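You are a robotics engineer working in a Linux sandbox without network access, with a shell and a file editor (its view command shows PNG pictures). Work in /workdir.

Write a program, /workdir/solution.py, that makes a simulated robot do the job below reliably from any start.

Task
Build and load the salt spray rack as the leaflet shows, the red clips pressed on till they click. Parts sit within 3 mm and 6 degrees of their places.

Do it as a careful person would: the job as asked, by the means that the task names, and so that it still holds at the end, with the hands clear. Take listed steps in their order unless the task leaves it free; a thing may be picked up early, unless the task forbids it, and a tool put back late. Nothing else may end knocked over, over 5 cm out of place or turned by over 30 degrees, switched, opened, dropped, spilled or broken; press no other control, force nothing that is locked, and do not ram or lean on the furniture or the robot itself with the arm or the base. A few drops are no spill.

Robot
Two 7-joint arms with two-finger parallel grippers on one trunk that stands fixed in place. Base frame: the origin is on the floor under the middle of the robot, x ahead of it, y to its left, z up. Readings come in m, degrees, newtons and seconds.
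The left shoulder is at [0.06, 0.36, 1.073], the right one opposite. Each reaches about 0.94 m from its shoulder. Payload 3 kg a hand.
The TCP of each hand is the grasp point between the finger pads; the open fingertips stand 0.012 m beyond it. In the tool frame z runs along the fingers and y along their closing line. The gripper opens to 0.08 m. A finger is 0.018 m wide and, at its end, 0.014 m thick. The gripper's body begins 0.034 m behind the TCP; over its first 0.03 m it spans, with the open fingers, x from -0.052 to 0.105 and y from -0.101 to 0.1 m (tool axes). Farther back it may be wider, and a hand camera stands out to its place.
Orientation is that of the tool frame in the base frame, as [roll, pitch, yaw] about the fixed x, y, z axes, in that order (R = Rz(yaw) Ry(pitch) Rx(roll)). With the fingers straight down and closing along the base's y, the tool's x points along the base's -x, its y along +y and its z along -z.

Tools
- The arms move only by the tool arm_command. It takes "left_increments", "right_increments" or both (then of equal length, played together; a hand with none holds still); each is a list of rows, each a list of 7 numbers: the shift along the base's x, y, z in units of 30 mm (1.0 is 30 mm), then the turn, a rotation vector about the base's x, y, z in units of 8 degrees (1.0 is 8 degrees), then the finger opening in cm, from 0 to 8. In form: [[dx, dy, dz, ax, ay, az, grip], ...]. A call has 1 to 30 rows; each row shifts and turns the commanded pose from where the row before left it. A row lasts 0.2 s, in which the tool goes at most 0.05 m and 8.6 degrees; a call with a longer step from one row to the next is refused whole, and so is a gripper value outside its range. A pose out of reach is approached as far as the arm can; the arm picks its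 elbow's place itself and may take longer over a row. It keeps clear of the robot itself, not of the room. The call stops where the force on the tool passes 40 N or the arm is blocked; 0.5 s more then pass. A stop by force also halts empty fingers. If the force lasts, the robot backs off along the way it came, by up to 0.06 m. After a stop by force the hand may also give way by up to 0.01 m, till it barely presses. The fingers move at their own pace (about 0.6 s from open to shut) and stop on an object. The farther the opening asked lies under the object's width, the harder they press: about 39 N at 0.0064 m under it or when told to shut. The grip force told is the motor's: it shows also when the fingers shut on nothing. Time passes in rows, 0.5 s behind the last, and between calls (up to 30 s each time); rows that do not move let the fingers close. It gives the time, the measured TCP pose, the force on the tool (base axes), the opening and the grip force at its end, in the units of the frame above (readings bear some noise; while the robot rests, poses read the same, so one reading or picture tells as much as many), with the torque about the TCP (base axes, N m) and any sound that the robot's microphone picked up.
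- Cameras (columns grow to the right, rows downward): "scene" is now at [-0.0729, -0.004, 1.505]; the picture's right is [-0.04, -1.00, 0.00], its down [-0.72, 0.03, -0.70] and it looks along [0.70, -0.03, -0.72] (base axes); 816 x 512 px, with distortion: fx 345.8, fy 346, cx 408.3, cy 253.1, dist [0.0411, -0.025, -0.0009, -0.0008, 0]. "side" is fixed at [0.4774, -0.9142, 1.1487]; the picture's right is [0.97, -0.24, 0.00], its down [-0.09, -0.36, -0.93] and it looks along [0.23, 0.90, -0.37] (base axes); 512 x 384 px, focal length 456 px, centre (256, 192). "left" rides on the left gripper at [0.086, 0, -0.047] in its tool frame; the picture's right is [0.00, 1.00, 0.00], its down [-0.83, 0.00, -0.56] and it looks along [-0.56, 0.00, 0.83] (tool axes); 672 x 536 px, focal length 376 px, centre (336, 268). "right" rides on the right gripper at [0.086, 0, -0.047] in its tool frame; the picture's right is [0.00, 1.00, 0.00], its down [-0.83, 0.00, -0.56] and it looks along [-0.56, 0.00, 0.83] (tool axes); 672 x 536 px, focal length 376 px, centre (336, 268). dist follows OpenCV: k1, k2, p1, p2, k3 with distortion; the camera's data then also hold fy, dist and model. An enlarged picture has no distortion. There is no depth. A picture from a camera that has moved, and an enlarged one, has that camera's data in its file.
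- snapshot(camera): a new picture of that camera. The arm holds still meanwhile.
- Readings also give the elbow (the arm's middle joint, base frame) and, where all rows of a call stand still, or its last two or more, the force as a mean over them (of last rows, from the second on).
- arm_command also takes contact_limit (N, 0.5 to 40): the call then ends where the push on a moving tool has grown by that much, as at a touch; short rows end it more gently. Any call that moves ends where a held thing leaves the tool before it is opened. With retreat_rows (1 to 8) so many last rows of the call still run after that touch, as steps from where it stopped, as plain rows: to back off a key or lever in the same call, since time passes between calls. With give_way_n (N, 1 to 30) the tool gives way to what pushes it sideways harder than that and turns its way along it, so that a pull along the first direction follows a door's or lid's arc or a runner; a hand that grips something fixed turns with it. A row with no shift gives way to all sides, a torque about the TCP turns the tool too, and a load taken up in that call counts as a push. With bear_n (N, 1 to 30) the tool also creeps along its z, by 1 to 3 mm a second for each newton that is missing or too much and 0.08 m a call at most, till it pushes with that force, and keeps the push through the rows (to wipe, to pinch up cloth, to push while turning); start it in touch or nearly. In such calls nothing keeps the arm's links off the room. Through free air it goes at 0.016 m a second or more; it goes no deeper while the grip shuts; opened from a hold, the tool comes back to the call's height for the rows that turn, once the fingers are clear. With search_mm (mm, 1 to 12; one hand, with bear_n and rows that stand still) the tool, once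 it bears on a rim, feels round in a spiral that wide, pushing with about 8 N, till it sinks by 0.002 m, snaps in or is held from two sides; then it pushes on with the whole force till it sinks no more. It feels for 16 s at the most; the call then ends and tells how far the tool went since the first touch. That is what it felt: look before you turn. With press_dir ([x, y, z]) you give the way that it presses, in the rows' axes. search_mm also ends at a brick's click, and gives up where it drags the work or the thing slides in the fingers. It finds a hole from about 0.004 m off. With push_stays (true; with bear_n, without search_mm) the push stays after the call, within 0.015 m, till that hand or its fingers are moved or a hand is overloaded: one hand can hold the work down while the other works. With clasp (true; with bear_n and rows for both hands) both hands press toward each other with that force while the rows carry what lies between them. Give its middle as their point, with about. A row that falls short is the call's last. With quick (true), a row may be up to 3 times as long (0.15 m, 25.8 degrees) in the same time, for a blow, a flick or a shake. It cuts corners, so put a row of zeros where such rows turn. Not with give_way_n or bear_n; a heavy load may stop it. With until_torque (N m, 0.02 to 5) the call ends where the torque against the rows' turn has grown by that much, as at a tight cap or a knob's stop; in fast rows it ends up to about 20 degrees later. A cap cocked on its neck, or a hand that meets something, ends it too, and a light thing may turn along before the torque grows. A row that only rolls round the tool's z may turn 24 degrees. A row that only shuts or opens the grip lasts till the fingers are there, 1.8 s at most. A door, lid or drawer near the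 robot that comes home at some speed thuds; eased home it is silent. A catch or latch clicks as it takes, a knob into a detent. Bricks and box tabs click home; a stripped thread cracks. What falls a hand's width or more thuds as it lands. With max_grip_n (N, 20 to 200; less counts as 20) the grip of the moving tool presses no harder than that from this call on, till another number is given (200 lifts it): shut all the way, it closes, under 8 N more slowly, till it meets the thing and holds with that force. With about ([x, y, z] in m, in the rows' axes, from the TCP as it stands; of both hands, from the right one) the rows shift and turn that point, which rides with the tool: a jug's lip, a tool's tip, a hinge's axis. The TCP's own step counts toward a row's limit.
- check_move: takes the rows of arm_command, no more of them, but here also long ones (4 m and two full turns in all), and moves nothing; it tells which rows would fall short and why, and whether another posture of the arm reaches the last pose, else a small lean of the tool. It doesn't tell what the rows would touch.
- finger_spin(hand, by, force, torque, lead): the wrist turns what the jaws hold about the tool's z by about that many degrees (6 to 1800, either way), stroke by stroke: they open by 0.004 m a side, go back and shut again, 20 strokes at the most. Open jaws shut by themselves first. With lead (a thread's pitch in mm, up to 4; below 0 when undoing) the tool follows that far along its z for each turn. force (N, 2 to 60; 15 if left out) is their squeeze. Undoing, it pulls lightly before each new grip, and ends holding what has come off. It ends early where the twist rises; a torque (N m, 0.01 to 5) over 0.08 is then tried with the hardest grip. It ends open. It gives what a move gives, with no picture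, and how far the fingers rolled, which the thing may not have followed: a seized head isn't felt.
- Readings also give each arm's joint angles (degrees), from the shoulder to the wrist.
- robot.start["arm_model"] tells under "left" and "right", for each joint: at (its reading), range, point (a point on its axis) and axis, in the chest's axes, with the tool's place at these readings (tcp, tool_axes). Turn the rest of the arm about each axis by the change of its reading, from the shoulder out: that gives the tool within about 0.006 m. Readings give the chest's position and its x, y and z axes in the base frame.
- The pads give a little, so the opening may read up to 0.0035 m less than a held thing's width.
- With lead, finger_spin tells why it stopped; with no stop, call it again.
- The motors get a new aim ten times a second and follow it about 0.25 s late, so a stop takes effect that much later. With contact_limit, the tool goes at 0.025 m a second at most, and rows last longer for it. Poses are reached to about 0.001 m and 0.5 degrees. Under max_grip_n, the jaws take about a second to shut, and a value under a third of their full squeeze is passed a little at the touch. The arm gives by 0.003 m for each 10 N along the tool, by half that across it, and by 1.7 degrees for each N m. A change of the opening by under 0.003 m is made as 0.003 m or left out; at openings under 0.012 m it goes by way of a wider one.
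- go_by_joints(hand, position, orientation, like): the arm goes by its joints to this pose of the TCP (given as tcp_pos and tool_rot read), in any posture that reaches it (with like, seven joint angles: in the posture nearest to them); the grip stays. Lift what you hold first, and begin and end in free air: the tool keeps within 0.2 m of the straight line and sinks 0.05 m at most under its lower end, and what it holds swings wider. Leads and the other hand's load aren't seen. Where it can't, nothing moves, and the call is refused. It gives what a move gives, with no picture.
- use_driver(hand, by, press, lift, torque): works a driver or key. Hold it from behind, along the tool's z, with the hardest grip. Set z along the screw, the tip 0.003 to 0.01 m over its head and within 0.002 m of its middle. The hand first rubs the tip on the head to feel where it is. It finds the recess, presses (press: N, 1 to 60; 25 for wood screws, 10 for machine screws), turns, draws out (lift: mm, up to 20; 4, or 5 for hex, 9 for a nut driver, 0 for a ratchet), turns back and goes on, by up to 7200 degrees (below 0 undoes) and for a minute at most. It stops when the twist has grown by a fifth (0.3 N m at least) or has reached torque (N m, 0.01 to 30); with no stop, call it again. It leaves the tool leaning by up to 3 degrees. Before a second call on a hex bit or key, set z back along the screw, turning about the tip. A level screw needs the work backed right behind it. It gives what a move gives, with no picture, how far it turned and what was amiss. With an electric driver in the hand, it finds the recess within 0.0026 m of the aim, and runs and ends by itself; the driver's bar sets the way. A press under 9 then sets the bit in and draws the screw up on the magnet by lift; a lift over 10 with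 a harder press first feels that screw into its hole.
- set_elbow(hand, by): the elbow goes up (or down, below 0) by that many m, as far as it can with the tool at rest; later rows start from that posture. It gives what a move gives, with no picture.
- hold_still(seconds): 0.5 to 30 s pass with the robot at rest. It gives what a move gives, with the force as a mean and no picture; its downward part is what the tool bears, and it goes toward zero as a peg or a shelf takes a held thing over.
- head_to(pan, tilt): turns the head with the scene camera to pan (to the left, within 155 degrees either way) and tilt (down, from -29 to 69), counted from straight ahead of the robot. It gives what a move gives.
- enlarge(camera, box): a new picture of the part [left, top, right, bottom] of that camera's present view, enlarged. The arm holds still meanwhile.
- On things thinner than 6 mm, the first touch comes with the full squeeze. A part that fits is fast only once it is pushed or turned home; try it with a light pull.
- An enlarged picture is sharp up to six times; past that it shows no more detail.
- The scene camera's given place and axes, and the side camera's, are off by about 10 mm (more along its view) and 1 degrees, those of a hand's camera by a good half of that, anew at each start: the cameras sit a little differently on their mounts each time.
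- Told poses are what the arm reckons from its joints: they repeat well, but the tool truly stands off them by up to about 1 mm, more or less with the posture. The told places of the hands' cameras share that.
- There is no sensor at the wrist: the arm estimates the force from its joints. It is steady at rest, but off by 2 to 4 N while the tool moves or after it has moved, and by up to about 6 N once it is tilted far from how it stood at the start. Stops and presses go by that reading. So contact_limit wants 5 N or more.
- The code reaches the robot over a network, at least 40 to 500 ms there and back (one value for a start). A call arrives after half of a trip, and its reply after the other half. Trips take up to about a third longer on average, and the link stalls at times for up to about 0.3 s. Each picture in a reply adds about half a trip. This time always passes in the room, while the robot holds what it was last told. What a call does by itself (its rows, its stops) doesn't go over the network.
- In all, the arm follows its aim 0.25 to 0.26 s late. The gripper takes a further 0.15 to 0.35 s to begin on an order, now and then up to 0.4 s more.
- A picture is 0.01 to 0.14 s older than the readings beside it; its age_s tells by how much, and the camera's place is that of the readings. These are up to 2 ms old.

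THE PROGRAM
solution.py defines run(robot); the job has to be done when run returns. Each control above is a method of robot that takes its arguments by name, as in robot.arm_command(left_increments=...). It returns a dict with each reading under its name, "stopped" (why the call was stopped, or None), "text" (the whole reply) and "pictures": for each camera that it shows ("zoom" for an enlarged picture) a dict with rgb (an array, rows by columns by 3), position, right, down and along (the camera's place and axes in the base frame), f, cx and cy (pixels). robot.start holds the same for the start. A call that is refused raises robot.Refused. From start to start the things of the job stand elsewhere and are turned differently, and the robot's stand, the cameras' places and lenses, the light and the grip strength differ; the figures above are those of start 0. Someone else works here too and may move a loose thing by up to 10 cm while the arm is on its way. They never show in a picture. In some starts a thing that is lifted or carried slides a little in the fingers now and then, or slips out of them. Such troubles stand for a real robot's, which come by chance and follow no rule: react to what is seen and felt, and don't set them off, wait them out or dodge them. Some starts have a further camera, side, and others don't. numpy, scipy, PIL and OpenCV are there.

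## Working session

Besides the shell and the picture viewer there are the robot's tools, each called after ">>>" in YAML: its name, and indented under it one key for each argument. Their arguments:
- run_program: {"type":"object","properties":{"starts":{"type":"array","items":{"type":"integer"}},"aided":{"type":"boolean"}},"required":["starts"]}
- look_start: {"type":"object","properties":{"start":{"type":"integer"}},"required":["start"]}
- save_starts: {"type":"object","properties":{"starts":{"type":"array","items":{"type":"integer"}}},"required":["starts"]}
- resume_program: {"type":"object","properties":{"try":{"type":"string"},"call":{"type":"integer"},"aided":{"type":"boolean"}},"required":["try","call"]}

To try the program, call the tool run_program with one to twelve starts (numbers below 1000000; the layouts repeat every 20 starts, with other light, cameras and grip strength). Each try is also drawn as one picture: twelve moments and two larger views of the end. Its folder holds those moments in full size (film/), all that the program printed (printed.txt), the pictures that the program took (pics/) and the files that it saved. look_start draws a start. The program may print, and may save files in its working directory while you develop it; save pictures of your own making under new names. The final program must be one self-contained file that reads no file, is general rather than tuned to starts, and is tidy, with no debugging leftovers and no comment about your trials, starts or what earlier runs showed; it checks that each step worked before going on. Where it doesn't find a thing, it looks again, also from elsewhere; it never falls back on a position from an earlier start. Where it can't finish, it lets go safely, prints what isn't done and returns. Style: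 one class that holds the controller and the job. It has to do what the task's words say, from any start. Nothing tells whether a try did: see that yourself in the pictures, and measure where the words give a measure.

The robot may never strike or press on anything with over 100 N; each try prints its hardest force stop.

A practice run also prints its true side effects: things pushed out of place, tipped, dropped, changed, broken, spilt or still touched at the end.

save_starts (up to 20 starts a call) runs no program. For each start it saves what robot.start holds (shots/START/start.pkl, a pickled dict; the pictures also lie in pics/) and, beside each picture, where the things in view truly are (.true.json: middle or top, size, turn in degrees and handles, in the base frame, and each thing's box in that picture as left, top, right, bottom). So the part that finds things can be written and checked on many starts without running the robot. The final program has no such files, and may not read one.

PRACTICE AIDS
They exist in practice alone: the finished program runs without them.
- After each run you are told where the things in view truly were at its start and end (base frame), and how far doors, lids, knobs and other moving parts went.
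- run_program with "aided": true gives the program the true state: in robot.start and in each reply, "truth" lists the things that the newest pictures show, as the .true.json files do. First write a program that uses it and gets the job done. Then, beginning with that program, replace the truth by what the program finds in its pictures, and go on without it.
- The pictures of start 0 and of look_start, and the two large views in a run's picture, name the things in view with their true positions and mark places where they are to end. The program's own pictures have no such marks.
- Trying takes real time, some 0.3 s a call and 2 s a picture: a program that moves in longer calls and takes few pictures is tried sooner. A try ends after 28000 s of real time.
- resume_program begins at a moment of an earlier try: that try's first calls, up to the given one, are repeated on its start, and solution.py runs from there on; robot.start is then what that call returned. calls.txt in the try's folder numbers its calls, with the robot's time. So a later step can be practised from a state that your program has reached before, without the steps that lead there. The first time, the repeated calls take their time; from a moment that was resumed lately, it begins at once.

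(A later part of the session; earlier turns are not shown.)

```bash
cd /workdir && cat src/h_plan.py; sed -n 1,330p src/k_robot.py
```

```text
# ---------------------------------------------------------------------------------------------
# Planning: which hand and which grip take a part from where it lies to its seat
# ---------------------------------------------------------------------------------------------

WIDE_OPEN = 0.08
REGRIP_COST = 6


def make_room(things, bench):
    heights = height_map(things, bench)
    return Record(tight=widened(heights, 2), loose=widened(heights, 7), wide=widened(heights, 22))


def ways(kind, grips, gives, up):
    """The tool poses and costs, by twin, give and grip, of all ways to put a hand on a part."""
    square = kind.twins[:, None, None] @ grips.tools
    pads, (roll, swing) = pose((square @ PAD)[..., :3, 3]), gives.T[:, :, None]
    tools = pads @ turn(up, swing) @ turn(unit(np.cross(square[..., :3, 1], up)), roll) @ inverse(pads) @ square
    costs = grips.costs + (roll / 5) ** 2 + np.where(swing != 0, 6 + np.abs(swing) / 4, 0)
    return tools, np.broadcast_to(costs, tools.shape[:3])


def squared(where, grip):
    """A part's pose in the tool's frame once the closing pads have turned and centred it for a grip."""
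    closing, pads = where[:3, :3] @ grip[:3, 1], PAD[:3, 3]
    square = PAD @ turn(unit(np.cross(closing, Y)), np.arccos(min(closing[1], 1)) / DEG) @ inverse(PAD) @ where
    return pose(Y * (pads - (square @ grip @ PAD)[:3, 3])) @ square


def lift_needed(room, tools, openings):
    """How much higher the hand has to be to keep clear of things, and to keep well clear."""
    fingers, palm = carry(tools, finger_points(openings)), carry(tools, PALM_POINTS)
    return (np.maximum(0.7 * MM - headroom(room.tight, fingers), 4 * MM - headroom(room.loose, palm)),
            np.maximum(-headroom(room.loose, fingers), 10 * MM - headroom(room.wide, palm)))


def least_openings(form, axes, tools, widths):
    """How wide the fingers must open to come straight down over a part (infinite if they cannot)."""
    alone, openings = pose((0.8, 0, 0), axes), np.full(len(tools), np.inf)
    room = make_room([Record(shape=form, pose=alone)], -1)
    for extra in np.array([8, 12, 17, 24, 32, 44]) * MM:
        left = np.flatnonzero(np.isinf(openings) & (widths + extra <= WIDE_OPEN))
        left = left[lift_needed(room, alone @ tools[left], widths[left] + extra - 1.5 * MM)[0] <= 0]
        openings[left] = widths[left] + extra
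    return openings


def rate(arm, room, kind, grips, gives, places, lift):
    """All ways in which a hand has the room and the reach to hold a part at one of some places,
    if need be staying higher by up to lift. The places differ by a shift and a turn about z."""
    tools, costs = ways(kind, grips, gives, places[0][2, :3])
    lean = np.arccos(np.clip(-(places[0] @ tools)[..., 2, 2], -1, 1)) / DEG
    twin, give, grip = np.nonzero(lean < 68)
    tools, costs = tools[twin, give, grip], (costs + (lean / 35) ** 2)[twin, give, grip]
    place, way = np.nonzero(norm(carry(places[:, None] @ tools, -0.207 * Z) - arm.points[0]) < 0.81)
    openings, near = np.full(len(tools), np.inf), np.unique(way)
    openings[near] = least_openings(kind.shape, places[0][:3, :3], tools[near], grips.widths[grip[near]])
    place, way = (a[np.isfinite(openings[way])] for a in (place, way))
    needed, wanted = lift_needed(room, places[place] @ tools[way], openings[way])
    place, way, needed, wanted = (a[needed <= lift] for a in (place, way, needed.clip(0), wanted))
    at, cost = pose(np.outer(needed, Z)) @ places[place] @ tools[way], costs[way]
    if len(way):
        joints, strain = solve_arm(arm, at)
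        spare = headroom(room.wide, wrist_points(arm, joints))
        cost = cost + strain + np.sqrt(needed / MM) + 1.5 * (wanted > needed + 2 * MM) \
            + np.where(spare > 5 * MM, 2 * np.exp(-spare.clip(0) / 0.02), np.inf)
    return Record(cost=cost, tool=at, place=place, twin=twin[way], give=gives[give[way]], grip=grip[way],
                  opening=openings[way], lift=needed)


def cheapest(options, whim, extra=0):
    """The best one of some rated ways, or None. With some whim, a nearly best one will do."""
    costs = options.cost + extra
    if not np.isfinite(costs).any():
        return None
    best = (costs + whim * RANDOM.random(len(costs))).argmin()
    return Record(**{**{key: values[best] for key, values in vars(options).items()}, "cost": costs[best]})


def least_by(groups, count, costs):
    least = np.full(count, np.inf)
    np.minimum.at(least, groups, costs)
    return least


def rate_taking(arm, room, thing):
    """The ways to take a part. One that swings the part round needs room for that."""
    kind = thing.kind
    options = rate(arm, room, kind, kind.grips, kind.gives, thing.pose[None], 5 * MM)
    for i in np.flatnonzero(np.isfinite(options.cost) & (options.give[:, 1] != 0)):
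        pivot = pose((options.tool[i] @ PAD)[:3, 3])
        swept = pivot @ turn(Z, options.give[i, 1] * np.linspace(0.25, 1, 4)) @ inverse(pivot) @ thing.pose
        points = carry(swept, kind.shape.skin[:150])
        blocked = ground(room.tight, points) - points[..., 2]
        options.cost[i] += 60 * (blocked > 1.5 * MM).mean(1).max() + (np.inf if blocked.max() > 15 * MM else 0)
    return options


def rate_seating(arm, room, kind, grips, seat):
    return rate(arm, room, kind, grips, kind.gives[np.abs(kind.gives).max(1) < 5], seat[None], kind.drop)


def rate_parking(arm, room, kind, grips, lot):
    return rate(arm, room, kind, grips, kind.gives[:1], lot.places, lot.drop)


def parking_lots(kind, room, base):
    """Free places on the front of the bench to put a part down, in groups that lie alike."""
    form, lots = kind.shape, []
    spots = np.array(list(product(range(-525, 526, 35), (-175, -150, -130, -90, -50), [0])))[:, (1, 0, 2)] * MM
    yaws = np.arange(0, 360, 30)
    for rest, cost in zip(kind.rests, kind.rest_costs):
        lying = rest @ pose(-(form.low + form.high) / 2)
        lying[2, 3] -= lowest(form, lying)
        alike = (np.abs((lying @ kind.twins)[:, 2, :3] - lying[2, :3]).max(1) < 0.01).sum()
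        places = pose(spots) @ turn(Z, yaws[yaws < 360 / alike])[:, None] @ lying
        points = carry(places, form.edges.at[::5])
        free = (ground(room.wide, carry(base, points)).max(-1) < base[2, 3] + MM) & (points[..., 0].min(-1) > -0.2)
        middle = np.abs(spots[:, 1]) < 0.2
        chosen = [some_of(row[ok & where], count) for row, ok in zip(places, free)
                  for where, count in ((middle, 5), (~middle, 4))]
        if sum(map(len, chosen)) and np.isfinite(cost):
            lots.append(Record(places=base @ np.concatenate(chosen), cost=cost + REGRIP_COST,
                               drop=5 * MM if lying[2, 3] < 12 * MM else 0.5 * MM))
    return lots


def some_of(items, count):
    return items[np.unique(np.linspace(0, len(items) - 1, min(count, len(items))).astype(int))]


def onward_costs(arms, room, kind, seat, lots):
    """For each hand and grip, what it costs to get a part to its seat from there, by way of some
    lots if need be; without a seat, to one of the lots. Notes the same for the lots' places."""
    count, onward = len(kind.grips.costs), {}
    for hand in HANDS:
        onward[hand] = np.full(count, np.inf)
        if seat is not None:
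            options = rate_seating(arms[hand], room, kind, kind.grips, seat)
            onward[hand] = least_by(options.grip, count, options.cost)
    holds = [(lot, hand, rate_parking(arms[hand], room, kind, kind.grips, lot)) for lot in lots for hand in HANDS]
    for lot in lots:
        lot.onward = np.full(len(lot.places), lot.cost if seat is None else np.inf)
    for _ in range(4):
        for lot, hand, hold in holds:
            lot.onward = np.minimum(lot.onward, lot.cost + least_by(hold.place, len(lot.places), hold.cost + onward[hand][hold.grip]))
        for lot, hand, hold in holds:
            onward[hand] = np.minimum(onward[hand], least_by(hold.grip, count, hold.cost + lot.onward[hold.place]))
    return onward


def plan_taking(arms, others, base, thing, seat, whim):
    """The hand and the grip with which to start a part toward its seat, or None."""
    room = make_room(others, base[2, 3])
    taking = {hand: rate_taking(arms[hand], room, thing) for hand in HANDS}
    for relay in (False, True):
        onward = onward_costs(arms, room, thing.kind, seat, parking_lots(thing.kind, room, base) if relay else [])
        moves = [Record(hand=hand, thing=thing, **vars(best)) for hand in HANDS
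                 if (best := cheapest(taking[hand], whim, onward[hand][taking[hand].grip]))]
        move = min(moves, key=lambda m: m.cost, default=None)
        if move and move.cost < 2 * REGRIP_COST:
            break
    return move


def plan_putting(arms, others, base, held, seat, whim):
    """Where and how to put down a held part: in its seat, or at a place on its way there. Or None."""
    room, kind, arm = make_room(others, base[2, 3]), held.thing.kind, arms[held.hand]
    grip = Record(tools=inverse(held.pose)[None], widths=np.array([held.width]), costs=np.zeros(1))
    moves = []
    if seat is not None and (best := cheapest(rate_seating(arm, room, kind, grip, seat), whim)):
        moves.append(Record(seated=True, goal=seat, **vars(best)))
    if not moves or moves[0].cost > 2 * REGRIP_COST:
        lots = parking_lots(kind, room, base)
        onward_costs(arms, room, kind, seat, lots)
        for lot in lots:
            options = rate_parking(arm, room, kind, grip, lot)
            if best := cheapest(options, whim, np.minimum(lot.onward, 99 + lot.cost)[options.place]):
                moves.append(Record(seated=False, goal=lot.places[best.place], **vars(best)))
    return min(moves, key=lambda m: m.cost, default=None)


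# ---------------------------------------------------------------------------------------------
# The controller and the job
# ---------------------------------------------------------------------------------------------

BENCH_HEIGHT = 0.74
SURE, LIKELY = 0.62, 0.52
AT_EASE = turn(Z, -60) @ DOWN
ARM_STIFFNESS = 1500
ROW_UNITS = np.repeat([0.03, 8 * DEG], 3)


class Setback(Exception):
    """A move did not work out, and may be tried again."""


class Stuck(Exception):
    """The job cannot go on."""


def errors(shift, spin):
    """Expected errors in mm and degrees, as a slack for a fit."""
    return np.r_[np.multiply(shift, MM), np.multiply(spin, DEG)]


def raised(where, height, axis=Z):
    return pose(axis * height) @ where


class RackBuilder:
    def __init__(self, robot):
        self.robot, self.state = robot, robot.start
        chest = pose(self.state["chest position"], np.array(self.state["chest axes"]).T)
        self.arms = {hand: make_arm(self.state["arm_model"][hand], chest) for hand in HANDS}
        self.sizes = {name: np.array(p["rgb"].shape[1::-1]) for name, p in self.state["pictures"].items()}
        self.lenses = {hand: Record(pose=np.eye(4), grey=np.full(3, 150.0), f=self.state["pictures"][hand]["f"])
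                       for hand in HANDS}
        self.offsets = {hand: np.zeros(6) for hand in HANDS}
        self.jaws = {hand: WIDE_OPEN for hand in HANDS}
        self.things, self.base, self.bench = [], None, BENCH_HEIGHT
        self.held, self.working, self.sounds, self.whim = None, None, "", 0
        self.last_seen, self.mirages, self.doubts = {}, [], []

    # -- Readings and motion --------------------------------------------------------------------

    def told(self, hand):
        axes = Rotation.from_euler("xyz", self.state[hand + "_tool_rot"], degrees=True).as_matrix()
        return pose(self.state[hand + "_tcp_pos"], axes)

    def tool(self, hand):
        """The tool's pose, in agreement with the last picture of its camera."""
        return nudged(self.told(hand), self.offsets[hand])

    def joints(self, hand):
        return np.array(self.state[hand + "_joint angles"]) * DEG

    def opening(self, hand):
        return self.state[hand + "_opening"]

    def force(self, hand):
        return np.array(self.state[hand + "_wrist_force"])

    def drive(self, hand, tools, openings=None, **options):
        """Takes a hand through some poses, one a row. Tells whether nothing stopped it."""
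        openings = [self.jaws[hand]] * len(tools) if openings is None else openings
        for first in range(0, len(tools), 30):
            chunk = np.array(tools[first:first + 30])
            steps = between(np.r_[[self.tool(hand)], chunk[:-1]], chunk) / ROW_UNITS
            steps /= np.maximum(1, np.maximum(norm(steps[:, :3]) / 1.6, norm(steps[:, 3:]) / 1.05))[:, None]
            rows = np.c_[steps, 100 * np.array(openings[first:first + 30])].round(6).tolist()
            self.state = self.robot.arm_command(**{hand + "_increments": rows}, **options)
            self.sounds += str(self.state.get("heard", ""))
            if self.state["stopped"]:
                return False
        return True

    def line(self, start, goal, step):
        """Poses along a straight line, a step apart at most."""
        way = between(start, goal)
        count = int(max(norm(way[:3]) / step, norm(way[3:]) / (7.5 * DEG))) + 1
        return [nudged(start, way * (i + 1) / count) for i in range(count)]

    def slide(self, hand, goal, step, **options):
        return self.drive(hand, self.line(self.tool(hand), goal, step) + [goal], **options)

    def set_jaws(self, hand, opening, **options):
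        self.jaws[hand] = opening
        self.drive(hand, [self.tool(hand)], **options)

    def twist_to(self, hand, tools, joints):
        """The turn about the vertical that gets a hand to some poses within its last joint's range."""
        change = lean_and_twist(tools)[1] - lean_and_twist(self.tool(hand))[1]
        by_joint = self.arms[hand].twist_sign * (joints[..., 6] - self.joints(hand)[6])
        return change + 2 * np.pi * np.round((by_joint - change) / (2 * np.pi))

    def hand_points(self, hand, opening):
        """Points of a hand and of what it holds, in its tool frame."""
        points = np.r_[PALM_POINTS, finger_points(self.opening(hand)), finger_points(opening)]
        if self.held and self.held.hand == hand:
            points = np.r_[points, carry(self.held.pose, sparse(self.held.thing.shape.edges.at, 8 * MM))]
        return points

    def others(self, thing=None):
        """All known things but one, and but the one that is held."""
        return [t for t in self.things if t is not thing and not (self.held and t is self.held.thing)]

    def route(self, hand, goal, opening):
        """Poses that lead from over a hand's place to over a goal, clear of all on the bench."""
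        arm, start, points = self.arms[hand], self.tool(hand), self.hand_points(hand, opening)
        heights = np.maximum(widened(height_map(self.others(), self.bench), 25), self.bench + 0.05)
        (lean, twist), end_lean = lean_and_twist(start), lean_and_twist(goal)[0]
        change = self.twist_to(hand, goal, solve_arm(arm, goal[None])[0][0])
        shift = goal[:3, 3] - start[:3, 3]
        count = int(max(norm(shift) / 0.03, (abs(change) + norm(end_lean - lean)) / (8 * DEG))) + 2
        t = np.linspace(0, 1, count + 1)[:, None]
        routes = []
        for pull in (0, 0.03, 0.07, 0.12, 0.2):
            at = start[:3, 3] + t * shift
            at += pull * np.sin(np.pi * t) * unit((arm.points[0] - at) * (1, 1, 0))
            route = tool_pose(at, lean + t * (end_lean - lean), twist + t[:, 0] * change)
            floor = at[:, 2] + 0.02 - headroom(heights, carry(route, points))
            floor = ndimage.maximum_filter1d(np.maximum(floor, at[:, 2]), 3)
            route[:, 2, 3] = (floor - 0.015 * np.abs(np.subtract.outer(*[np.arange(count + 1)] * 2))).max(1)
            routes.append((np.isinf(solve_arm(arm, route[1:-1])[1]).sum(), route))
            if not routes[-1][0]:
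                break
        return min(routes, key=lambda r: r[0])[1]

    def cross(self, hand, goal, opening=None):
        """Takes a hand straight up, across, where its fingers go to an opening, and straight down."""
        before, after = self.jaws[hand], self.jaws[hand] if opening is None else opening
        route = self.route(hand, goal, after)
        up = self.line(self.tool(hand), route[0], 0.03)
        across = [p for a, b in zip(route, route[1:]) for p in self.line(a, b, 0.04)]
        across += across[-1:] * ((6 if after != before else 0) - len(across))
        rest = across + self.line(route[-1], goal, 0.013) + [goal] * 2
        self.jaws[hand] = after
        if not self.drive(hand, up + rest, [before] * len(up) + [after] * len(rest)):
            raise Setback("the hand was stopped on its way")
        if norm(between(self.tool(hand), goal)[:3]) > 3 * MM:
            self.slide(hand, goal, 0.01)

    def travel(self, hand, goal, opening=None):
        """Takes a hand to a goal, with the other one out of the way and the elbow up."""
        if self.working != hand or abs(self.joints(hand)[2]) > 75 * DEG:
            self.withdraw(self.working or HANDS[hand == "left"])
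            self.working = hand
            self.unwind(hand)
        self.cross(hand, goal, opening)

    def withdraw(self, hand):
        self.working, shoulder = hand, self.arms[hand].points[0]
        self.cross(hand, pose(shoulder + (0.36, 0.25 * shoulder[1], 0)) @ AT_EASE)

    def unwind(self, hand):
        """Brings an arm forward, high over the bench, in its easiest posture."""
        ready = pose(self.arms[hand].points[0] + (0.57, 0, -0.06)) @ AT_EASE
        with suppress(self.robot.Refused):
            self.state = self.robot.go_by_joints(
                hand=hand, position=ready[:3, 3].tolist(),
                orientation=Rotation.from_matrix(ready[:3, :3]).as_euler("xyz", degrees=True).tolist(),
                like=(solve_arm(self.arms[hand], ready[None])[0][0] / DEG).tolist())

    # -- Looking --------------------------------------------------------------------------------

    def look(self, hand, points=None):
        """A view through a hand's camera, enlarged on some points if any are given."""
        lens, size = self.lenses[hand], self.sizes[hand]
        frame = np.r_[0, 0, size]
        if points is not None:
            whole = Record(camera=self.tool(hand) @ CAMERA @ lens.pose, f=lens.f, centre=size / 2)
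            pixels = project(whole, points)[0].clip(0, size)
            half = size / 2 * np.clip(((np.ptp(pixels, axis=0) + 90) / size).max(), 0.35, 1)
            middle = np.clip((pixels.min(0) + pixels.max(0)) / 2, half, size - half)
            frame = np.r_[middle - half, middle + half].round().astype(int)
        view = make_view(self.robot.enlarge(camera=hand, box=frame.tolist())["pictures"]["zoom"], lens)
        self.offsets[hand] = between(self.told(hand), view.told @ inverse(CAMERA))
        view.fingers = [Record(shape=FINGER, pose=self.tool(hand) @ p) for p in finger_poses(self.opening(hand))]
        return view

    def viewpoints(self, hand, aim, distance, count, twist_apart=0):
        """Tool poses that show a point from well spread directions, in a handy order."""
        around, slope, roll = np.array(list(product(range(0, 360, 30), (8, 22, 36), range(0, 360, 30)))).T
        around = around + RANDOM.uniform(0, 30)
        eyes = pose(aim) @ turn(Z, around) @ turn(Y, slope) @ turn(Z, roll) @ pose(Z * distance) @ DOWN
        tools = eyes @ inverse(CAMERA)
        joints, cost = solve_arm(self.arms[hand], tools)
        twist = self.twist_to(hand, tools, joints) / DEG
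        cost = cost + (norm(lean_and_twist(tools)[0]) / (35 * DEG)) ** 2 + np.abs(twist) / 150
        heights = widened(height_map(self.others(), self.bench + 0.06), 25)
        cost[headroom(heights, carry(tools, self.hand_points(hand, WIDE_OPEN))) < 0.02] = np.inf
        chosen = []
        while len(chosen) < count and np.isfinite(cost.min()):
            chosen.append(cost.argmin())
            apart = norm(eyes[:, :3, 2] - eyes[chosen[-1], :3, 2]) / DEG
            cost = cost + 8 * np.exp(-(apart / 28) ** 2) + twist_apart * np.exp(-((twist - twist[chosen[-1]]) / 60) ** 2)
        chosen.sort(key=lambda i: twist[i])
        return tools[chosen[::-1] if chosen and abs(twist[chosen[-1]]) < abs(twist[chosen[0]]) else chosen]

    def look_around(self, hand, aim, distance, count, points=None, twist_apart=0):
        views = []
        for tool in self.viewpoints(hand, aim, distance, count, twist_apart):
            self.travel(hand, tool, WIDE_OPEN)
            views.append(self.look(hand, points))
        return views

    def nearer_hand(self, point):
        return min(HANDS, key=lambda hand: norm(self.arms[hand].points[0] - point) - 0.03 * (hand == self.working))

    # -- Finding things -------------------------------------------------------------------------

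    def find_mat(self):
        """Roughly where the green mat lies, from the head's camera."""
        for pan in (None, 0, 40, -40):
            if pan is not None:
                self.state = self.robot.head_to(pan=pan, tilt=45)
            picture = self.robot.enlarge(camera="scene", box=[0, 0, *self.sizes["scene"].tolist()])["pictures"]["zoom"]
            view = make_view(picture, Record(pose=np.eye(4), grey=np.median(picture["rgb"].reshape(-1, 3), 0)))
            pixels = np.argwhere(ndimage.binary_opening(tint(view, "green") > 0.5, iterations=2))[:, ::-1]
            rays = np.c_[(pixels - view.centre) / view.f, np.ones(len(pixels))] @ view.camera[:3, :3].T
            points = view.camera[:3, 3] + rays * (self.bench - view.camera[2, 3]) / rays[:, 2:].clip(max=-0.1)
            if len(points) > 300:
                points = points[norm(points - np.median(points, 0)) < 0.4]
                return np.percentile(points, (1, 99), 0).mean(0)
        raise Stuck("the mat is not in sight")

    def calibrate(self, hand, aim):
        """Views the base from all round, to learn its pose and how the hand's camera truly sits.
        Returns the base, the views, and the view of the finger pads."""
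        lens = self.lenses[hand]
        for _ in range(3):
            views = self.look_around(hand, aim, 0.32, 4, twist_apart=6)
            guess = best_guess([clues(v, "grey", [], 4) for v in views], RACK_BASE, aim, self.bench)
            trials = []
            for ahead in (0, -12, 12):
                base, lens.pose = Record(kind=RACK_BASE, shape=BASE, pose=guess, seat=None), at_mm(0, 0, ahead)
                for view in views:
                    view.sway.pose, view.camera = np.eye(4), view.told @ lens.pose
                adjust(views, [base], (12, 8, 5, 3, 2, 1.3))
                trials.append((support(views, BASE, base.pose), base, lens.pose))
            _, base, lens.pose = max(trials, key=lambda trial: trial[0])
            pads = pad_view(views)
            adjust(views, [base], (4, 3, 2, 1.3, 1), [pads])
            if support(views, BASE, base.pose) > 0.58:
                plate = carry(base.pose, box((10, 70), 100, (PLATE, PLATE)) * MM)
                lens.grey = np.median(np.concatenate([pick(v.rgb, project(v, plate)[0]) for v in views]), 0)
                return base, views, pads
            lens.pose = np.eye(4)
        raise Stuck("the base is not in sight")

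    def side_of(self, hand):
        return carry(self.base.pose, (-0.03, 0.31 if hand == "left" else -0.31, 0))

    def survey(self):
        """Finds the base, calibrates both cameras on it, and finds all that stands around it."""
        aim, views, pad_views = self.find_mat(), [], []
        self.things = [Record(shape=shape([unseen]), pose=pose(aim))
                       for unseen in (box((170, 450), 700, (0, 270)), box(600, 1200, (0, 80)))]
        for hand in HANDS:
            self.base, near, pads = self.calibrate(hand, aim)
            aim, self.bench = self.base.pose[:3, 3], self.base.pose[2, 3]
            views += near + self.look_around(hand, self.side_of(hand), 0.38, 4)
            pad_views.append(pads)
        self.things = [self.base]
        for kind in BOARDS:
            self.find_fixture(kind, views)
        adjust(views, self.things, (5, 3, 2, 1.3, 1), pad_views)
        self.bench = self.base.pose[2, 3]
        for kind in CLUTTER:
            self.find_fixture(kind, views)
        self.find_parts(PARTS, views)
        for kind in PARTS:
            if self.missing(kind):
                self.search(kind)

    def search(self, kind):
        """Looks for the missing parts of a kind: where one was last seen, then all over the bench."""
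        aims = [self.side_of("left"), self.side_of("right"), self.base.pose[:3, 3]]
        aims = [(aim, 0.34, 4) for aim in (aims if any(kind is k for k in FRAME_PARTS) else aims[1:] + aims[:1])]
        if kind.name in self.last_seen:
            aim = np.r_[self.last_seen.pop(kind.name)[:2], self.bench + 0.02]
            aims = [(aim, 0.27, 3)] + sorted(aims, key=lambda a: norm(a[0] - aim))
        for aim, distance, count in aims:
            self.find_parts([kind], self.look_around(self.nearer_hand(aim), aim, distance, count))
            if not self.missing(kind):
                return

    def forget(self, thing, spot):
        self.things = [t for t in self.things if t is not thing]
        self.last_seen[thing.kind.name] = spot

    def of_kind(self, kind):
        return [t for t in self.things if t.kind is kind]

    def loose(self, kind=None):
        return [t for t in self.others() if t.seat is None and not t.kind.fixture and (kind is None or t.kind is kind)]

    def seated(self):
        return [t for t in self.things if t.seat is not None]

    def find_fixture(self, kind, views):
        """Searches some views for a board, or for one of the things that stand around."""
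        evidence = [clues(v, kind.colour, [t for t in self.things if t.kind.blocks_view], 4) for v in views]
        score, best = 0, None
        for spot in islice(self.hot_spots(evidence, 0.012, 0.1), 9):
            where = best_guess(evidence, kind, spot, self.bench)
            where = fit(views, kind.shape, where, 8 * MM, slack=LEVEL * 0.03 + 1e-4)[0]
            if (gaps(carry(where, kind.shape.skin), self.things, 0.01) < 5 * MM).mean() < 0.4:
                score, best = max((score, best), (sum(likeness(evidence, kind.shape, where[None]))[0], where),
                                  key=lambda found: found[0])
            if score > kind.sure:
                break
        if score > 0.75 * kind.sure:
            self.add(kind, best)

    def find_parts(self, kinds, views):
        """Searches some views for the parts of some kinds that are not known yet."""
        views, before = [without(v, self.things) for v in views], len(self.things)
        for kind in kinds:
            doubtful, known = [], len(self.things)
            for score, where in self.candidates(kind, views):
                doubtful.append((score, where))
                if score > SURE:
                    self.add(kind, where)
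            for score, where in sorted(doubtful, key=lambda d: -d[0]):
                if score > LIKELY and self.missing(kind) and self.is_free(kind, where, self.mirages):
                    self.add(kind, where)
            views = [without(v, self.things[known:]) for v in views]
        self.sort_finishes([t for t in self.things[before:] if t.shape is BOLT], views)
```

```bash
cd /workdir && sed -n 330,700p src/k_robot.py; cat dev/tail_dev.py
```

```text
        self.sort_finishes([t for t in self.things[before:] if t.shape is BOLT], views)

    def sort_finishes(self, bolts, views):
        """Deals the finishes out among some bolts by their colours."""
        kinds, shares = [bolt.kind for bolt in bolts], {}
        for kind in {k.name: k for k in kinds}.values():
            evidence = [clues(v, kind.colour, [], 1) for v in views]
            shares[kind.name] = likeness(evidence, BOLT, np.array([b.pose for b in bolts]))[0]
        if bolts:
            for kind, i in zip(kinds, linear_sum_assignment([-shares[k.name] for k in kinds])[1]):
                bolts[i].kind = kind

    def missing(self, kind):
        return kind.count - len(self.of_kind(kind))

    def is_free(self, kind, where, mirages=()):
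        """Whether no known part already fills the room that a new one would take."""
        parts = [t for t in [*self.things, *mirages] if not t.kind.fixture]
        return (gaps(carry(where, kind.shape.skin), parts, 2 * MM) < MM).mean() < 0.3

    def add(self, kind, where):
        if not kind.fixture:
            where = settled(kind, where, height_map([t for t in self.things if t.kind.fixture], self.bench))
        self.things.append(Record(kind=kind, shape=kind.shape, pose=where, seat=None))

    def hot_spots(self, evidence, step, apart):
        """Yields the places over the bench where the views agree best on a colour, outside known things."""
        cells = np.moveaxis(np.mgrid[-0.33:0.27:step, -0.66:0.66:step, 0.006:0.112:1.4 * step], 0, -1)
        grid = carry(self.base.pose, cells)
        heat = heat_map(evidence, grid)
        while heat.max() > 0.002:
            spot = grid.reshape(-1, 3)[heat.argmax()]
            known = gaps(spot, self.things, 0.01) < 3 * MM and step < 0.01
            heat[norm((grid - spot) * (1, 1, known)) < (0.012 if known else apart)] = 0
            if not known:
                yield spot

    def candidates(self, kind, views):
        """Yields scored poses for a missing part: from the boards' places for it, then from the pictures."""
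        if not self.missing(kind):
            return
        evidence = [clues(v, kind.colour, [t for t in self.things if t.kind.blocks_view], 1) for v in views]
        guesses = [t.pose @ home for k, board, home in HOMES for t in self.things if k is kind and t.shape is board]
        if len(kind.twins) > 4:
            floor = np.moveaxis(np.mgrid[-0.33:0.27:0.003, -0.66:0.66:0.003, 0:0.009:0.008], 0, -1)
            guesses = standing_guesses(evidence, kind.shape, carry(self.base.pose, floor))
        spots = islice(self.hot_spots(evidence, 0.006, 0.022), 14)
        for spot, guess in chain(((g[:3, 3], g) for g in guesses), ((s, None) for s in spots)):
            near = [c for c in evidence
                    if in_frame(c.view, project(c.view, spot)[0]) and norm(c.view.camera[:3, 3] - spot) < 0.55]
            if guess is None:
                guess = best_guess(near, kind, spot, self.bench)
            where, share = polish([c.view for c in near], kind, guess, self.things)
            if self.is_free(kind, where):
                yield share + min(likeness(near, kind.shape, where[None])[0][0] - 0.4, 0), where
            if not self.missing(kind):
                return

    # -- Close looks ----------------------------------------------------------------------------

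    def confirm(self, hand, thing):
        """Measures a part from the hand over it, and forgets it if it is not there."""
        view, others = self.look(hand, carry(thing.pose, thing.shape.corners)), self.others(thing)
        where, share = fit([view], thing.shape, thing.pose, 3 * MM, others, errors((2, 2, 0.3), (1, 1, 4)),
                           pose(middle_of(thing)))
        self.note("confirm", thing, view, where, share)
        if share < 0.58:
            self.mirages.append(thing)
            self.forget(thing, thing.pose[:3, 3])
            raise Setback(f"the {thing.kind.name} is not where it was")
        thing.pose = where

    def has_lost_hold(self):
        return self.opening(self.held.hand) < self.held.width - 5 * MM

    def measure_held(self, view, *alternatives):
        """Measures how the held part sits between the pads. Tells whether it has slid there."""
        held, others = self.held, self.others()
        if self.has_lost_hold():
            raise Setback(f"the {held.thing.kind.name} slipped out")
        tool, form = self.tool(held.hand), held.thing.shape
        pads, before = tool @ PAD, held.pose
        where, share = max((fit([view], form, tool @ p, 3 * MM, others, errors((0.2, 0.2, 0.2), (1, 2, 1)), pads)
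                            for p in (before, *alternatives)), key=lambda f: f[1])
        if share < 0.75:
            slips = [pose(a * d * 6 * MM) for a in (X, Z) for d in (-1, 1)] + list(turn(Y, [0, -10, 10, -25, 25]))
            fits = [fit([view], form, pads @ slip @ inverse(PAD) @ before, 5 * MM, others,
                        errors((2, 0.3, 2), (1, 6, 1)), pads) for slip in slips]
            where, share = max([(where, share + 0.1), *fits], key=lambda f: f[1])
        self.note("held", held.thing, view, where, share, tool @ before)
        held.pose = inverse(tool) @ where
        return norm(carry(held.pose, form.corners) - carry(before, form.corners)).max() > 4 * MM

    def measure_rack(self, views, extra=()):
        """Measures the base again, and moves along all that sits on it."""
        where, share = fit(views, BASE, self.base.pose, 3 * MM, [*self.others(self.base), *extra],
                           errors((1.5, 1.5, 0.5), (0.15, 0.15, 0.5)))
        self.note("base", self.base, views[0], where, share)
        change = where @ inverse(self.base.pose)
        for thing in [self.base] + self.seated():
            thing.pose = change @ thing.pose

    def hosts(self, kind, seat):
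        points = carry(self.base.pose @ seat, kind.shape.edges.at)
        return [t for t in self.seated() if t.kind is kind.host and gaps(points, [t], 0.01).min() < 4 * MM]

    def seat_pose(self, kind, seat):
        """Where a seat truly is: it goes along with the parts that it is in."""
        if seat is None:
            return None
        where, shifts = self.base.pose @ seat, []
        for host in self.hosts(kind, seat):
            meant = self.base.pose @ host.seat
            mouth = carry(inverse(meant) @ where, kind.depth * Z).clip(host.shape.low, host.shape.high)
            shifts.append((carry(host.pose, mouth) - carry(meant, mouth)) * (1, 1, 0))
        return pose(np.mean(shifts, 0)) @ where if shifts else where

    def measure_seat(self, view, seat):
        """Measures the rack under the held part."""
        kind = self.held.thing.kind
        held = Record(shape=kind.shape, pose=self.tool(self.held.hand) @ self.held.pose)
        self.measure_rack([view], [held])
        for host in self.hosts(kind, seat):
            where, share = fit([view], host.shape, host.pose, 2 * MM, self.others(host) + [held],
                               errors((0.5, 0.5, 0.2), (0.3, 0.3, 0.3)))
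            self.note("host", host, view, where, share)
            host.pose = where

    def verify(self, thing, seat, views):
        """Measures a part at its seat. If it is not in place, it counts as loose or as lost."""
        meant, form = self.base.pose @ seat, thing.shape
        thing.pose, share = fit(views, form, meant, 4 * MM, self.others(thing), errors((0.7, 0.7, 3), (3, 3, 8)))
        self.note("sits", thing, views[0], thing.pose, share, meant)
        apart = norm(middle_of(thing) - carry(meant, (form.low + form.high) / 2))
        in_place = share > 0.5 and apart < 2.3 * MM and norm(between(meant, thing.pose)[3:]) < 4 * DEG
        thing.seat = seat if in_place else None
        if share <= 0.5:
            self.forget(thing, thing.pose[:3, 3])

    def note(self, *args):
        pass

    # -- Moving parts ---------------------------------------------------------------------------

    def rise_over(self, thing, tool, opening):
        """How far a hand at a part has to rise for its fingers to be well over it."""
        top = carry(thing.pose, thing.shape.corners)[:, 2].max()
        return max(0.03, top + 0.015 - carry(tool, finger_points(opening))[:, 2].min())

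    def take(self, move):
        """Grips a part as planned and lifts it."""
        hand, thing, kind = move.hand, move.thing, move.thing.kind
        grip, rise = inverse(thing.pose) @ move.tool, self.rise_over(thing, move.tool, move.opening)
        self.travel(hand, raised(move.tool, rise), move.opening)
        self.confirm(hand, thing)
        goal = thing.pose @ grip
        self.drive(hand, self.line(self.tool(hand), raised(goal, rise - 8 * MM), 0.01)
                   + self.line(raised(goal, rise - 8 * MM), goal, 4 * MM) + [goal], contact_limit=7)
        if norm(between(self.tool(hand), goal)[:3]) > 2.5 * MM:
            self.forget(thing, thing.pose[:3, 3])
            raise Setback(f"the fingers met something beside the {kind.name}")
        self.set_jaws(hand, 0, max_grip_n=kind.squeeze)
        width, start = kind.grips.widths[move.grip], self.tool(hand)
        if not width - 4.5 * MM < self.opening(hand) < width + 3.5 * MM:
            self.set_jaws(hand, move.opening)
            self.forget(thing, thing.pose[:3, 3])
            raise Setback(f"the fingers did not close well on the {kind.name}")
        as_it_lay, pinch = inverse(start) @ thing.pose, kind.twins[move.twin] @ kind.grips.tools[move.grip]
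        self.held = Record(hand=hand, thing=thing, seat=move.seat, width=width, pose=squared(as_it_lay, pinch),
                           origin=Record(tool=start, opening=move.opening))
        clear = raised(start, 0.05)
        if not self.drive(hand, self.line(start, raised(start, 0.02), 5 * MM)
                          + self.line(raised(start, 0.02), clear, 0.015) + [clear] * 2):
            raise Setback(f"the {kind.name} did not come up")
        self.measure_held(self.look(hand), *[as_it_lay] * bool(move.give[0]))

    def put(self):
        """Puts the held part into its seat, or else down on its way there."""
        held = self.held
        move = plan_putting(self.arms, self.others(), self.base.pose, held,
                            self.seat_pose(held.thing.kind, held.seat), self.whim)
        self.note("put", move)
        if move is None:
            self.put_back()
            raise Setback(f"the {held.thing.kind.name} could go nowhere in that grip")
        (self.insert if move.seated else self.park)(move)

    def put_back(self):
        """Puts the held part down where it was taken."""
        hand, origin = self.held.hand, self.held.origin
        self.travel(hand, raised(origin.tool, 0.03))
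        self.slide(hand, origin.tool, 2.5 * MM, contact_limit=6)
        self.let_go(origin.opening)

    def let_go(self, opening, axis=Z):
        """Opens the fingers and draws them off the part."""
        hand, thing = self.held.hand, self.held.thing
        thing.pose, self.held = self.tool(hand) @ self.held.pose, None
        self.set_jaws(hand, opening)
        self.slide(hand, raised(self.tool(hand), self.rise_over(thing, self.tool(hand), opening), axis), 0.012)

    def park(self, move):
        """Puts the held part down on the bench."""
        held, hand = self.held, self.held.hand
        where = move.tool @ held.pose
        self.travel(hand, raised(move.tool, 0.02))
        if self.measure_held(self.look(hand)):
            raise Setback(f"the {held.thing.kind.name} slid in the fingers")
        goal = where @ inverse(held.pose)
        self.slide(hand, goal, 2.5 * MM, contact_limit=6)
        if self.tool(hand)[2, 3] > goal[2, 3] + 6 * MM or self.has_lost_hold():
            raise Setback(f"the {held.thing.kind.name} did not get down to the bench")
        self.let_go(move.opening)
        held.thing.pose = move.goal

    def insert(self, move):
        """Puts the held part into its seat, and checks it there."""
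        held, hand, thing, kind = self.held, self.held.hand, self.held.thing, self.held.thing.kind
        relation, axis = inverse(move.goal) @ move.tool @ held.pose, move.goal[:3, 2]
        rise, leeway = kind.depth - move.lift + 0.012, (4.5 if kind is CLIPS else 2.5) * MM
        self.travel(hand, raised(move.tool, rise, axis))
        view = self.look(hand)
        if self.measure_held(view):
            raise Setback(f"the {kind.name} slid in the fingers")
        self.measure_seat(view, held.seat)
        goal = self.seat_pose(kind, held.seat) @ relation @ inverse(held.pose)
        self.slide(hand, raised(goal, rise - 8 * MM, axis), 2 * MM)
        self.sounds, unloaded = "", self.force(hand)
        self.slide(hand, goal, 2.5 * MM, contact_limit=10)
        self.note("inserted", between(goal, self.tool(hand))[:3] @ axis, between(self.tool(hand), goal))
        if between(goal, self.tool(hand))[:3] @ axis > leeway and not self.has_lost_hold():
            self.drive(hand, [self.tool(hand)] * 2, bear_n=9, search_mm=4, press_dir=(-axis).tolist())
            self.note("inserted", between(goal, self.tool(hand))[:3] @ axis, between(self.tool(hand), goal))
        if between(goal, self.tool(hand))[:3] @ axis > leeway and not self.clicked() or self.has_lost_hold():
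            self.slide(hand, raised(goal, rise + 0.01, axis), 5 * MM)
            raise Setback(f"the {kind.name} did not go in")
        if kind is CLIPS:
            self.press(hand)
        self.relax(hand, axis, unloaded)
        self.let_go(move.opening, axis)
        if kind is CLIPS and not self.clicked():
            self.press_with_tips(hand, thing)
        view = self.look(hand)
        self.measure_rack([view])
        if kind is CLIPS and self.clicked():
            thing.seat, thing.pose = held.seat, self.base.pose @ held.seat
        else:
            self.verify(thing, held.seat, [view])
            if kind is CLIPS and thing.seat is not None:
                self.doubts.append("a clip is in place, but no click was heard")

    def relax(self, hand, axis, unloaded):
        """Takes back what a hand still pushes along an axis."""
        push = (self.force(hand) - unloaded) @ axis
        if push > 4:
            self.slide(hand, raised(self.tool(hand), (push - 2) / ARM_STIFFNESS, axis), 4 * MM)

    def clicked(self):
        return "snap" in self.sounds or "click" in self.sounds

    def press(self, hand):
        """Presses straight down, harder each time, till there is a click."""
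        for step, limit in ((2 * MM, dict(contact_limit=30)), (2 * MM, {}), (6 * MM, {})):
            if not self.clicked():
                self.slide(hand, raised(self.tool(hand), -0.04), step, **limit)

    def press_with_tips(self, hand, clip):
        """Presses on the middle of a clip with the shut fingers."""
        self.set_jaws(hand, 0)
        start, tips = self.tool(hand), carry(self.tool(hand), finger_points(0))
        tip = tips[tips[:, 2] < tips[:, 2].min() + MM].mean(0)
        self.slide(hand, pose(carry(clip.pose, (CLIP.high[2] + 3 * MM) * Z) - tip) @ start, 5 * MM)
        self.press(hand)
        self.slide(hand, raised(start, 0.02), 0.01)

    def recover(self):
        """Lifts the working hand, and gives up a part that it has lost."""
        spot = self.tool(self.working)
        self.slide(self.working, raised(spot, 0.03), 0.01)
        if self.held and self.has_lost_hold():
            thing, self.held = self.held.thing, None
            self.forget(thing, spot[:3, 3])

    # -- The job --------------------------------------------------------------------------------

    def open_seats(self, step):
        return [(kind, seat) for kind, seat in step if not any(t.seat is seat for t in self.things)]

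    def plan(self, thing, seat):
        """The way to take a part for a seat, or just to put it aside; or None."""
        move = plan_taking(self.arms, self.others(thing), self.base.pose, thing,
                           self.seat_pose(thing.kind, seat), self.whim)
        return move and Record(seat=seat, **vars(move))

    def is_on_base(self, thing):
        points = carry(inverse(self.base.pose) @ thing.pose, thing.shape.edges.at)
        return (np.abs(points[:, :2]) < BASE.high[:2]).all(1).any()

    def choose(self, seats):
        """Plans the next part to take: one that lies on the base, or the handiest for some seats."""
        for kind, _ in seats:
            if self.missing(kind) and not self.loose(kind):
                self.search(kind)
        for kind in PARTS:
            if kind.name in self.last_seen:
                self.search(kind)
        for thing in filter(self.is_on_base, self.loose()):
            fitting = [seat for kind, seat in seats if kind is thing.kind]
            nearest = min(fitting, key=lambda s: norm(between(self.base.pose @ s, thing.pose)[:3]), default=None)
            if move := self.plan(thing, nearest):
                return move
        moves = []
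        for kind, seat in seats:
            moves += filter(None, (self.plan(thing, seat) for thing in self.loose(kind)))
            if any(move.cost < 2 * REGRIP_COST for move in moves):
                break
        if not moves:
            raise Stuck(f"no {seats[0][0].name} can be found and taken")
        return min(moves, key=lambda move: move.cost)

    def do_step(self, step):
        """Fills the seats of one of the leaflet's steps."""
        self.whim = 0
        for _ in range(3 * len(step) + 12):
            if not self.open_seats(step):
                return
            try:
                if not self.held:
                    move = self.choose(self.open_seats(step))
                    self.note("take", move)
                    self.take(move)
                self.put()
            except Setback as setback:
                self.note("setback", setback)
                self.whim += 1
                self.recover()
        if self.open_seats(step):
            raise Stuck(f"a {self.open_seats(step)[0][0].name} does not go into its place")

    def inspect(self):
        """Looks the loaded rack over. Tells whether all its load is still in place."""
        middle = carry(self.base.pose, 0.05 * Z)
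        views = self.look_around(self.nearer_hand(middle), middle, 0.3, 3)
        self.measure_rack(views)
        for thing in self.seated():
            if not any(thing.kind is kind for kind in FRAME_PARTS):
                self.verify(thing, thing.seat, views)
        return not any(map(self.open_seats, STEPS))

    def build(self):
        self.survey()
        for _ in range(3):
            for step in STEPS:
                self.do_step(step)
            if self.inspect():
                return
        raise Stuck("the parts do not stay in their places")

    def finish(self):
        """Puts down what is still held, and takes the hands away."""
        with suppress(Setback):
            if self.held:
                self.put_back()
        for hand in sorted(HANDS, key=lambda hand: hand != self.working):
            with suppress(Setback):
                self.withdraw(hand)
import pickle, time, os, json, traceback
CFG=json.load(open('/workdir/tmp/cfg.json'))
KINDS={k.name:k for k in BOARDS+CLUTTER+PARTS+[RACK_BASE]}
SEATS=[s for step in STEPS for _,s in step]
LOG=open('log.txt','w')
def log(*a,show=False):
    print(*a,file=LOG,flush=True)
    if show: print(*a)
def fmt(d): return '%s %s'%(np.round(d[:3]*1000,1),np.round(d[3:]/DEG,1))
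class Wrap:
    def __init__(s,robot,n=0): s.r=robot; s.n=n; s.start=robot.start; s.Refused=robot.Refused; s.pic=None; s.truth=None
    def __getattr__(s,name):
        f=getattr(s.r,name)
        def call(**k):
            r=f(**k); s.n+=1
            if r.get('truth'): s.truth=r['truth']
            if name=='enlarge': s.pic=r['pictures']['zoom']
            else:
                h='left' if 'left_increments' in k or k.get('hand')=='left' else 'right'
                extra=[l for l in r['text'].split('\n') if not l.startswith(('left_','right_','left ','right ','time','chest','head'))]
                log('  #%d %.0fs %s %s n=%d %s'%(s.n,r['time'],name[:5],h[0],len(k.get(h+'_increments',[])),{a:b for a,b in k.items() if 'incre' not in a} or ''),'pos',r[h+'_tcp_pos'],'F',r[h+'_wrist_force'],'op',r[h+'_opening'],'gf',r[h+'_grasp_force'],'j',np.round(r[h+'_joint angles']).astype(int).tolist(),'|',(r['stopped'] or '')[:110],r.get('heard',''),' '.join(e for e in extra if 'stop' not in e and 'heard' not in e)[:300])
            return r
        return call
class Dev(RackBuilder):
    def snap(s):
        return dict(things=[(t.kind.name,t.pose,None if t.seat is None else [i for i,q in enumerate(SEATS) if q is t.seat][0]) for t in s.things if hasattr(t,'kind')],
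            lenses={h:dict(vars(l)) for h,l in s.lenses.items()},offsets=dict(s.offsets),jaws=dict(s.jaws),working=s.working,bench=s.bench,sizes=s.sizes,last_seen=dict(s.last_seen),
            held=s.held and s.held.pose,n=s.robot.n,start0=s.start0)
    def unsnap(s,d):
        s.things=[Record(kind=KINDS[n],shape=KINDS[n].shape,pose=p,seat=None if i is None else SEATS[i]) for n,p,i in d['things']]; s.base=s.things[0]
        s.lenses={h:Record(**l) for h,l in d['lenses'].items()}
        for k in('offsets','jaws','working','bench','sizes','last_seen'): setattr(s,k,d[k])
    def checkpoint(s):
        pickle.dump(s.snap(),open('ck%d.pkl'%s.robot.n,'wb')); log('CHECKPOINT',s.robot.n)
    def look(s,hand,points=None):
        v=super().look(hand,points); v.n=s.robot.n
        d=s.snap(); d.pop('start0'); pic=dict(s.robot.pic); rgb=pic.pop('rgb')
        cv2.imwrite('v%d.png'%v.n,rgb[...,::-1])
        pickle.dump(dict(d,pic=pic,hand=hand,fingers=[f.pose for f in v.fingers],truth=s.robot.truth),open('v%d.pkl'%v.n,'wb'))
        log('  #%d look %s off %s'%(v.n,hand[0],fmt(s.offsets[hand])))
        return v
    def note(s,what,*a):
        if what in('confirm','held','base','host','sits'):
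            t,v,where,share=a[:4]; ref=a[4] if len(a)>4 else t.pose; c=pose((t.shape.low+t.shape.high)/2)
            log('   %s %s share %.2f moved %s'%(what,t.kind.name,share,fmt(between(ref@c,where@c))))
            pickle.dump((what,t.kind.name,where),open('v%d.fits'%v.n,'ab'))
        elif what in('take','put'):
            m=a[0]
            log(what.upper(),m and '%s %s cost %.1f lean %.0f give %s lift %.1f open %.0f at %s'%(getattr(m,'hand',''),m.thing.kind.name if what=='take' else 'seat' if m.seated else 'park',m.cost,norm(lean_and_twist(m.tool)[0])/DEG,m.give,m.lift*1000,m.opening*1000,np.round(m.tool[:3,3],3)))
        elif what=='inserted': log('   inserted short %.1f miss %s'%(a[0]*1000,fmt(a[1])))
        else: log(what.upper(),'#%d'%s.robot.n,*a,show=True)
    def survey(s):
        if s.base is None:
            super().survey(); log('survey done, missing',[k.name for k in KINDS.values() if s.missing(k)],show=True)
    def choose(s,seats):
        s.checkpoint()
        if len(s.seated())>=CFG.get('stop',99): raise Stuck('stop')
        return super().choose(seats)
    def do_step(s,step):
        if [i for i,q in enumerate(STEPS) if q is step][0] not in CFG.get('skip',[]): super().do_step(step)
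    def inspect(s):
        s.checkpoint()
        return super().inspect() or bool(CFG.get('skip'))
def run(robot):
    t0=time.time()
    ck=CFG.get('resume') and 'arm_model' not in robot.start or CFG.get('force')
    if ck:
        d=pickle.load(open(CFG['resume'],'rb')); w=Wrap(robot,d['n']); w.start=d['start0']
        b=Dev(w); b.start0=d['start0']; b.unsnap(d); b.state=robot.start if 'left_tcp_pos' in robot.start else w.hold_still(seconds=0.5)
    else:
        b=Dev(Wrap(robot)); b.start0={k:v for k,v in robot.start.items() if k!='pictures'}
        b.start0['pictures']={k:dict(rgb=np.zeros(p['rgb'].shape[:2]+(0,)),f=p['f']) for k,p in robot.start['pictures'].items()}
    try: b.build()
    except Stuck as e: log('STUCK',e,show=True)
    except Exception: log(traceback.format_exc(),show=True)
    b.finish()
    if b.doubts: log(b.doubts,show=True)
    log('seated %d of 15, calls %d, sim %.0f s, real %.0f s'%(sum(t.seat is not None for t in b.things if hasattr(t,'seat')),b.robot.n,b.state['time'],time.time()-t0),show=True)
```

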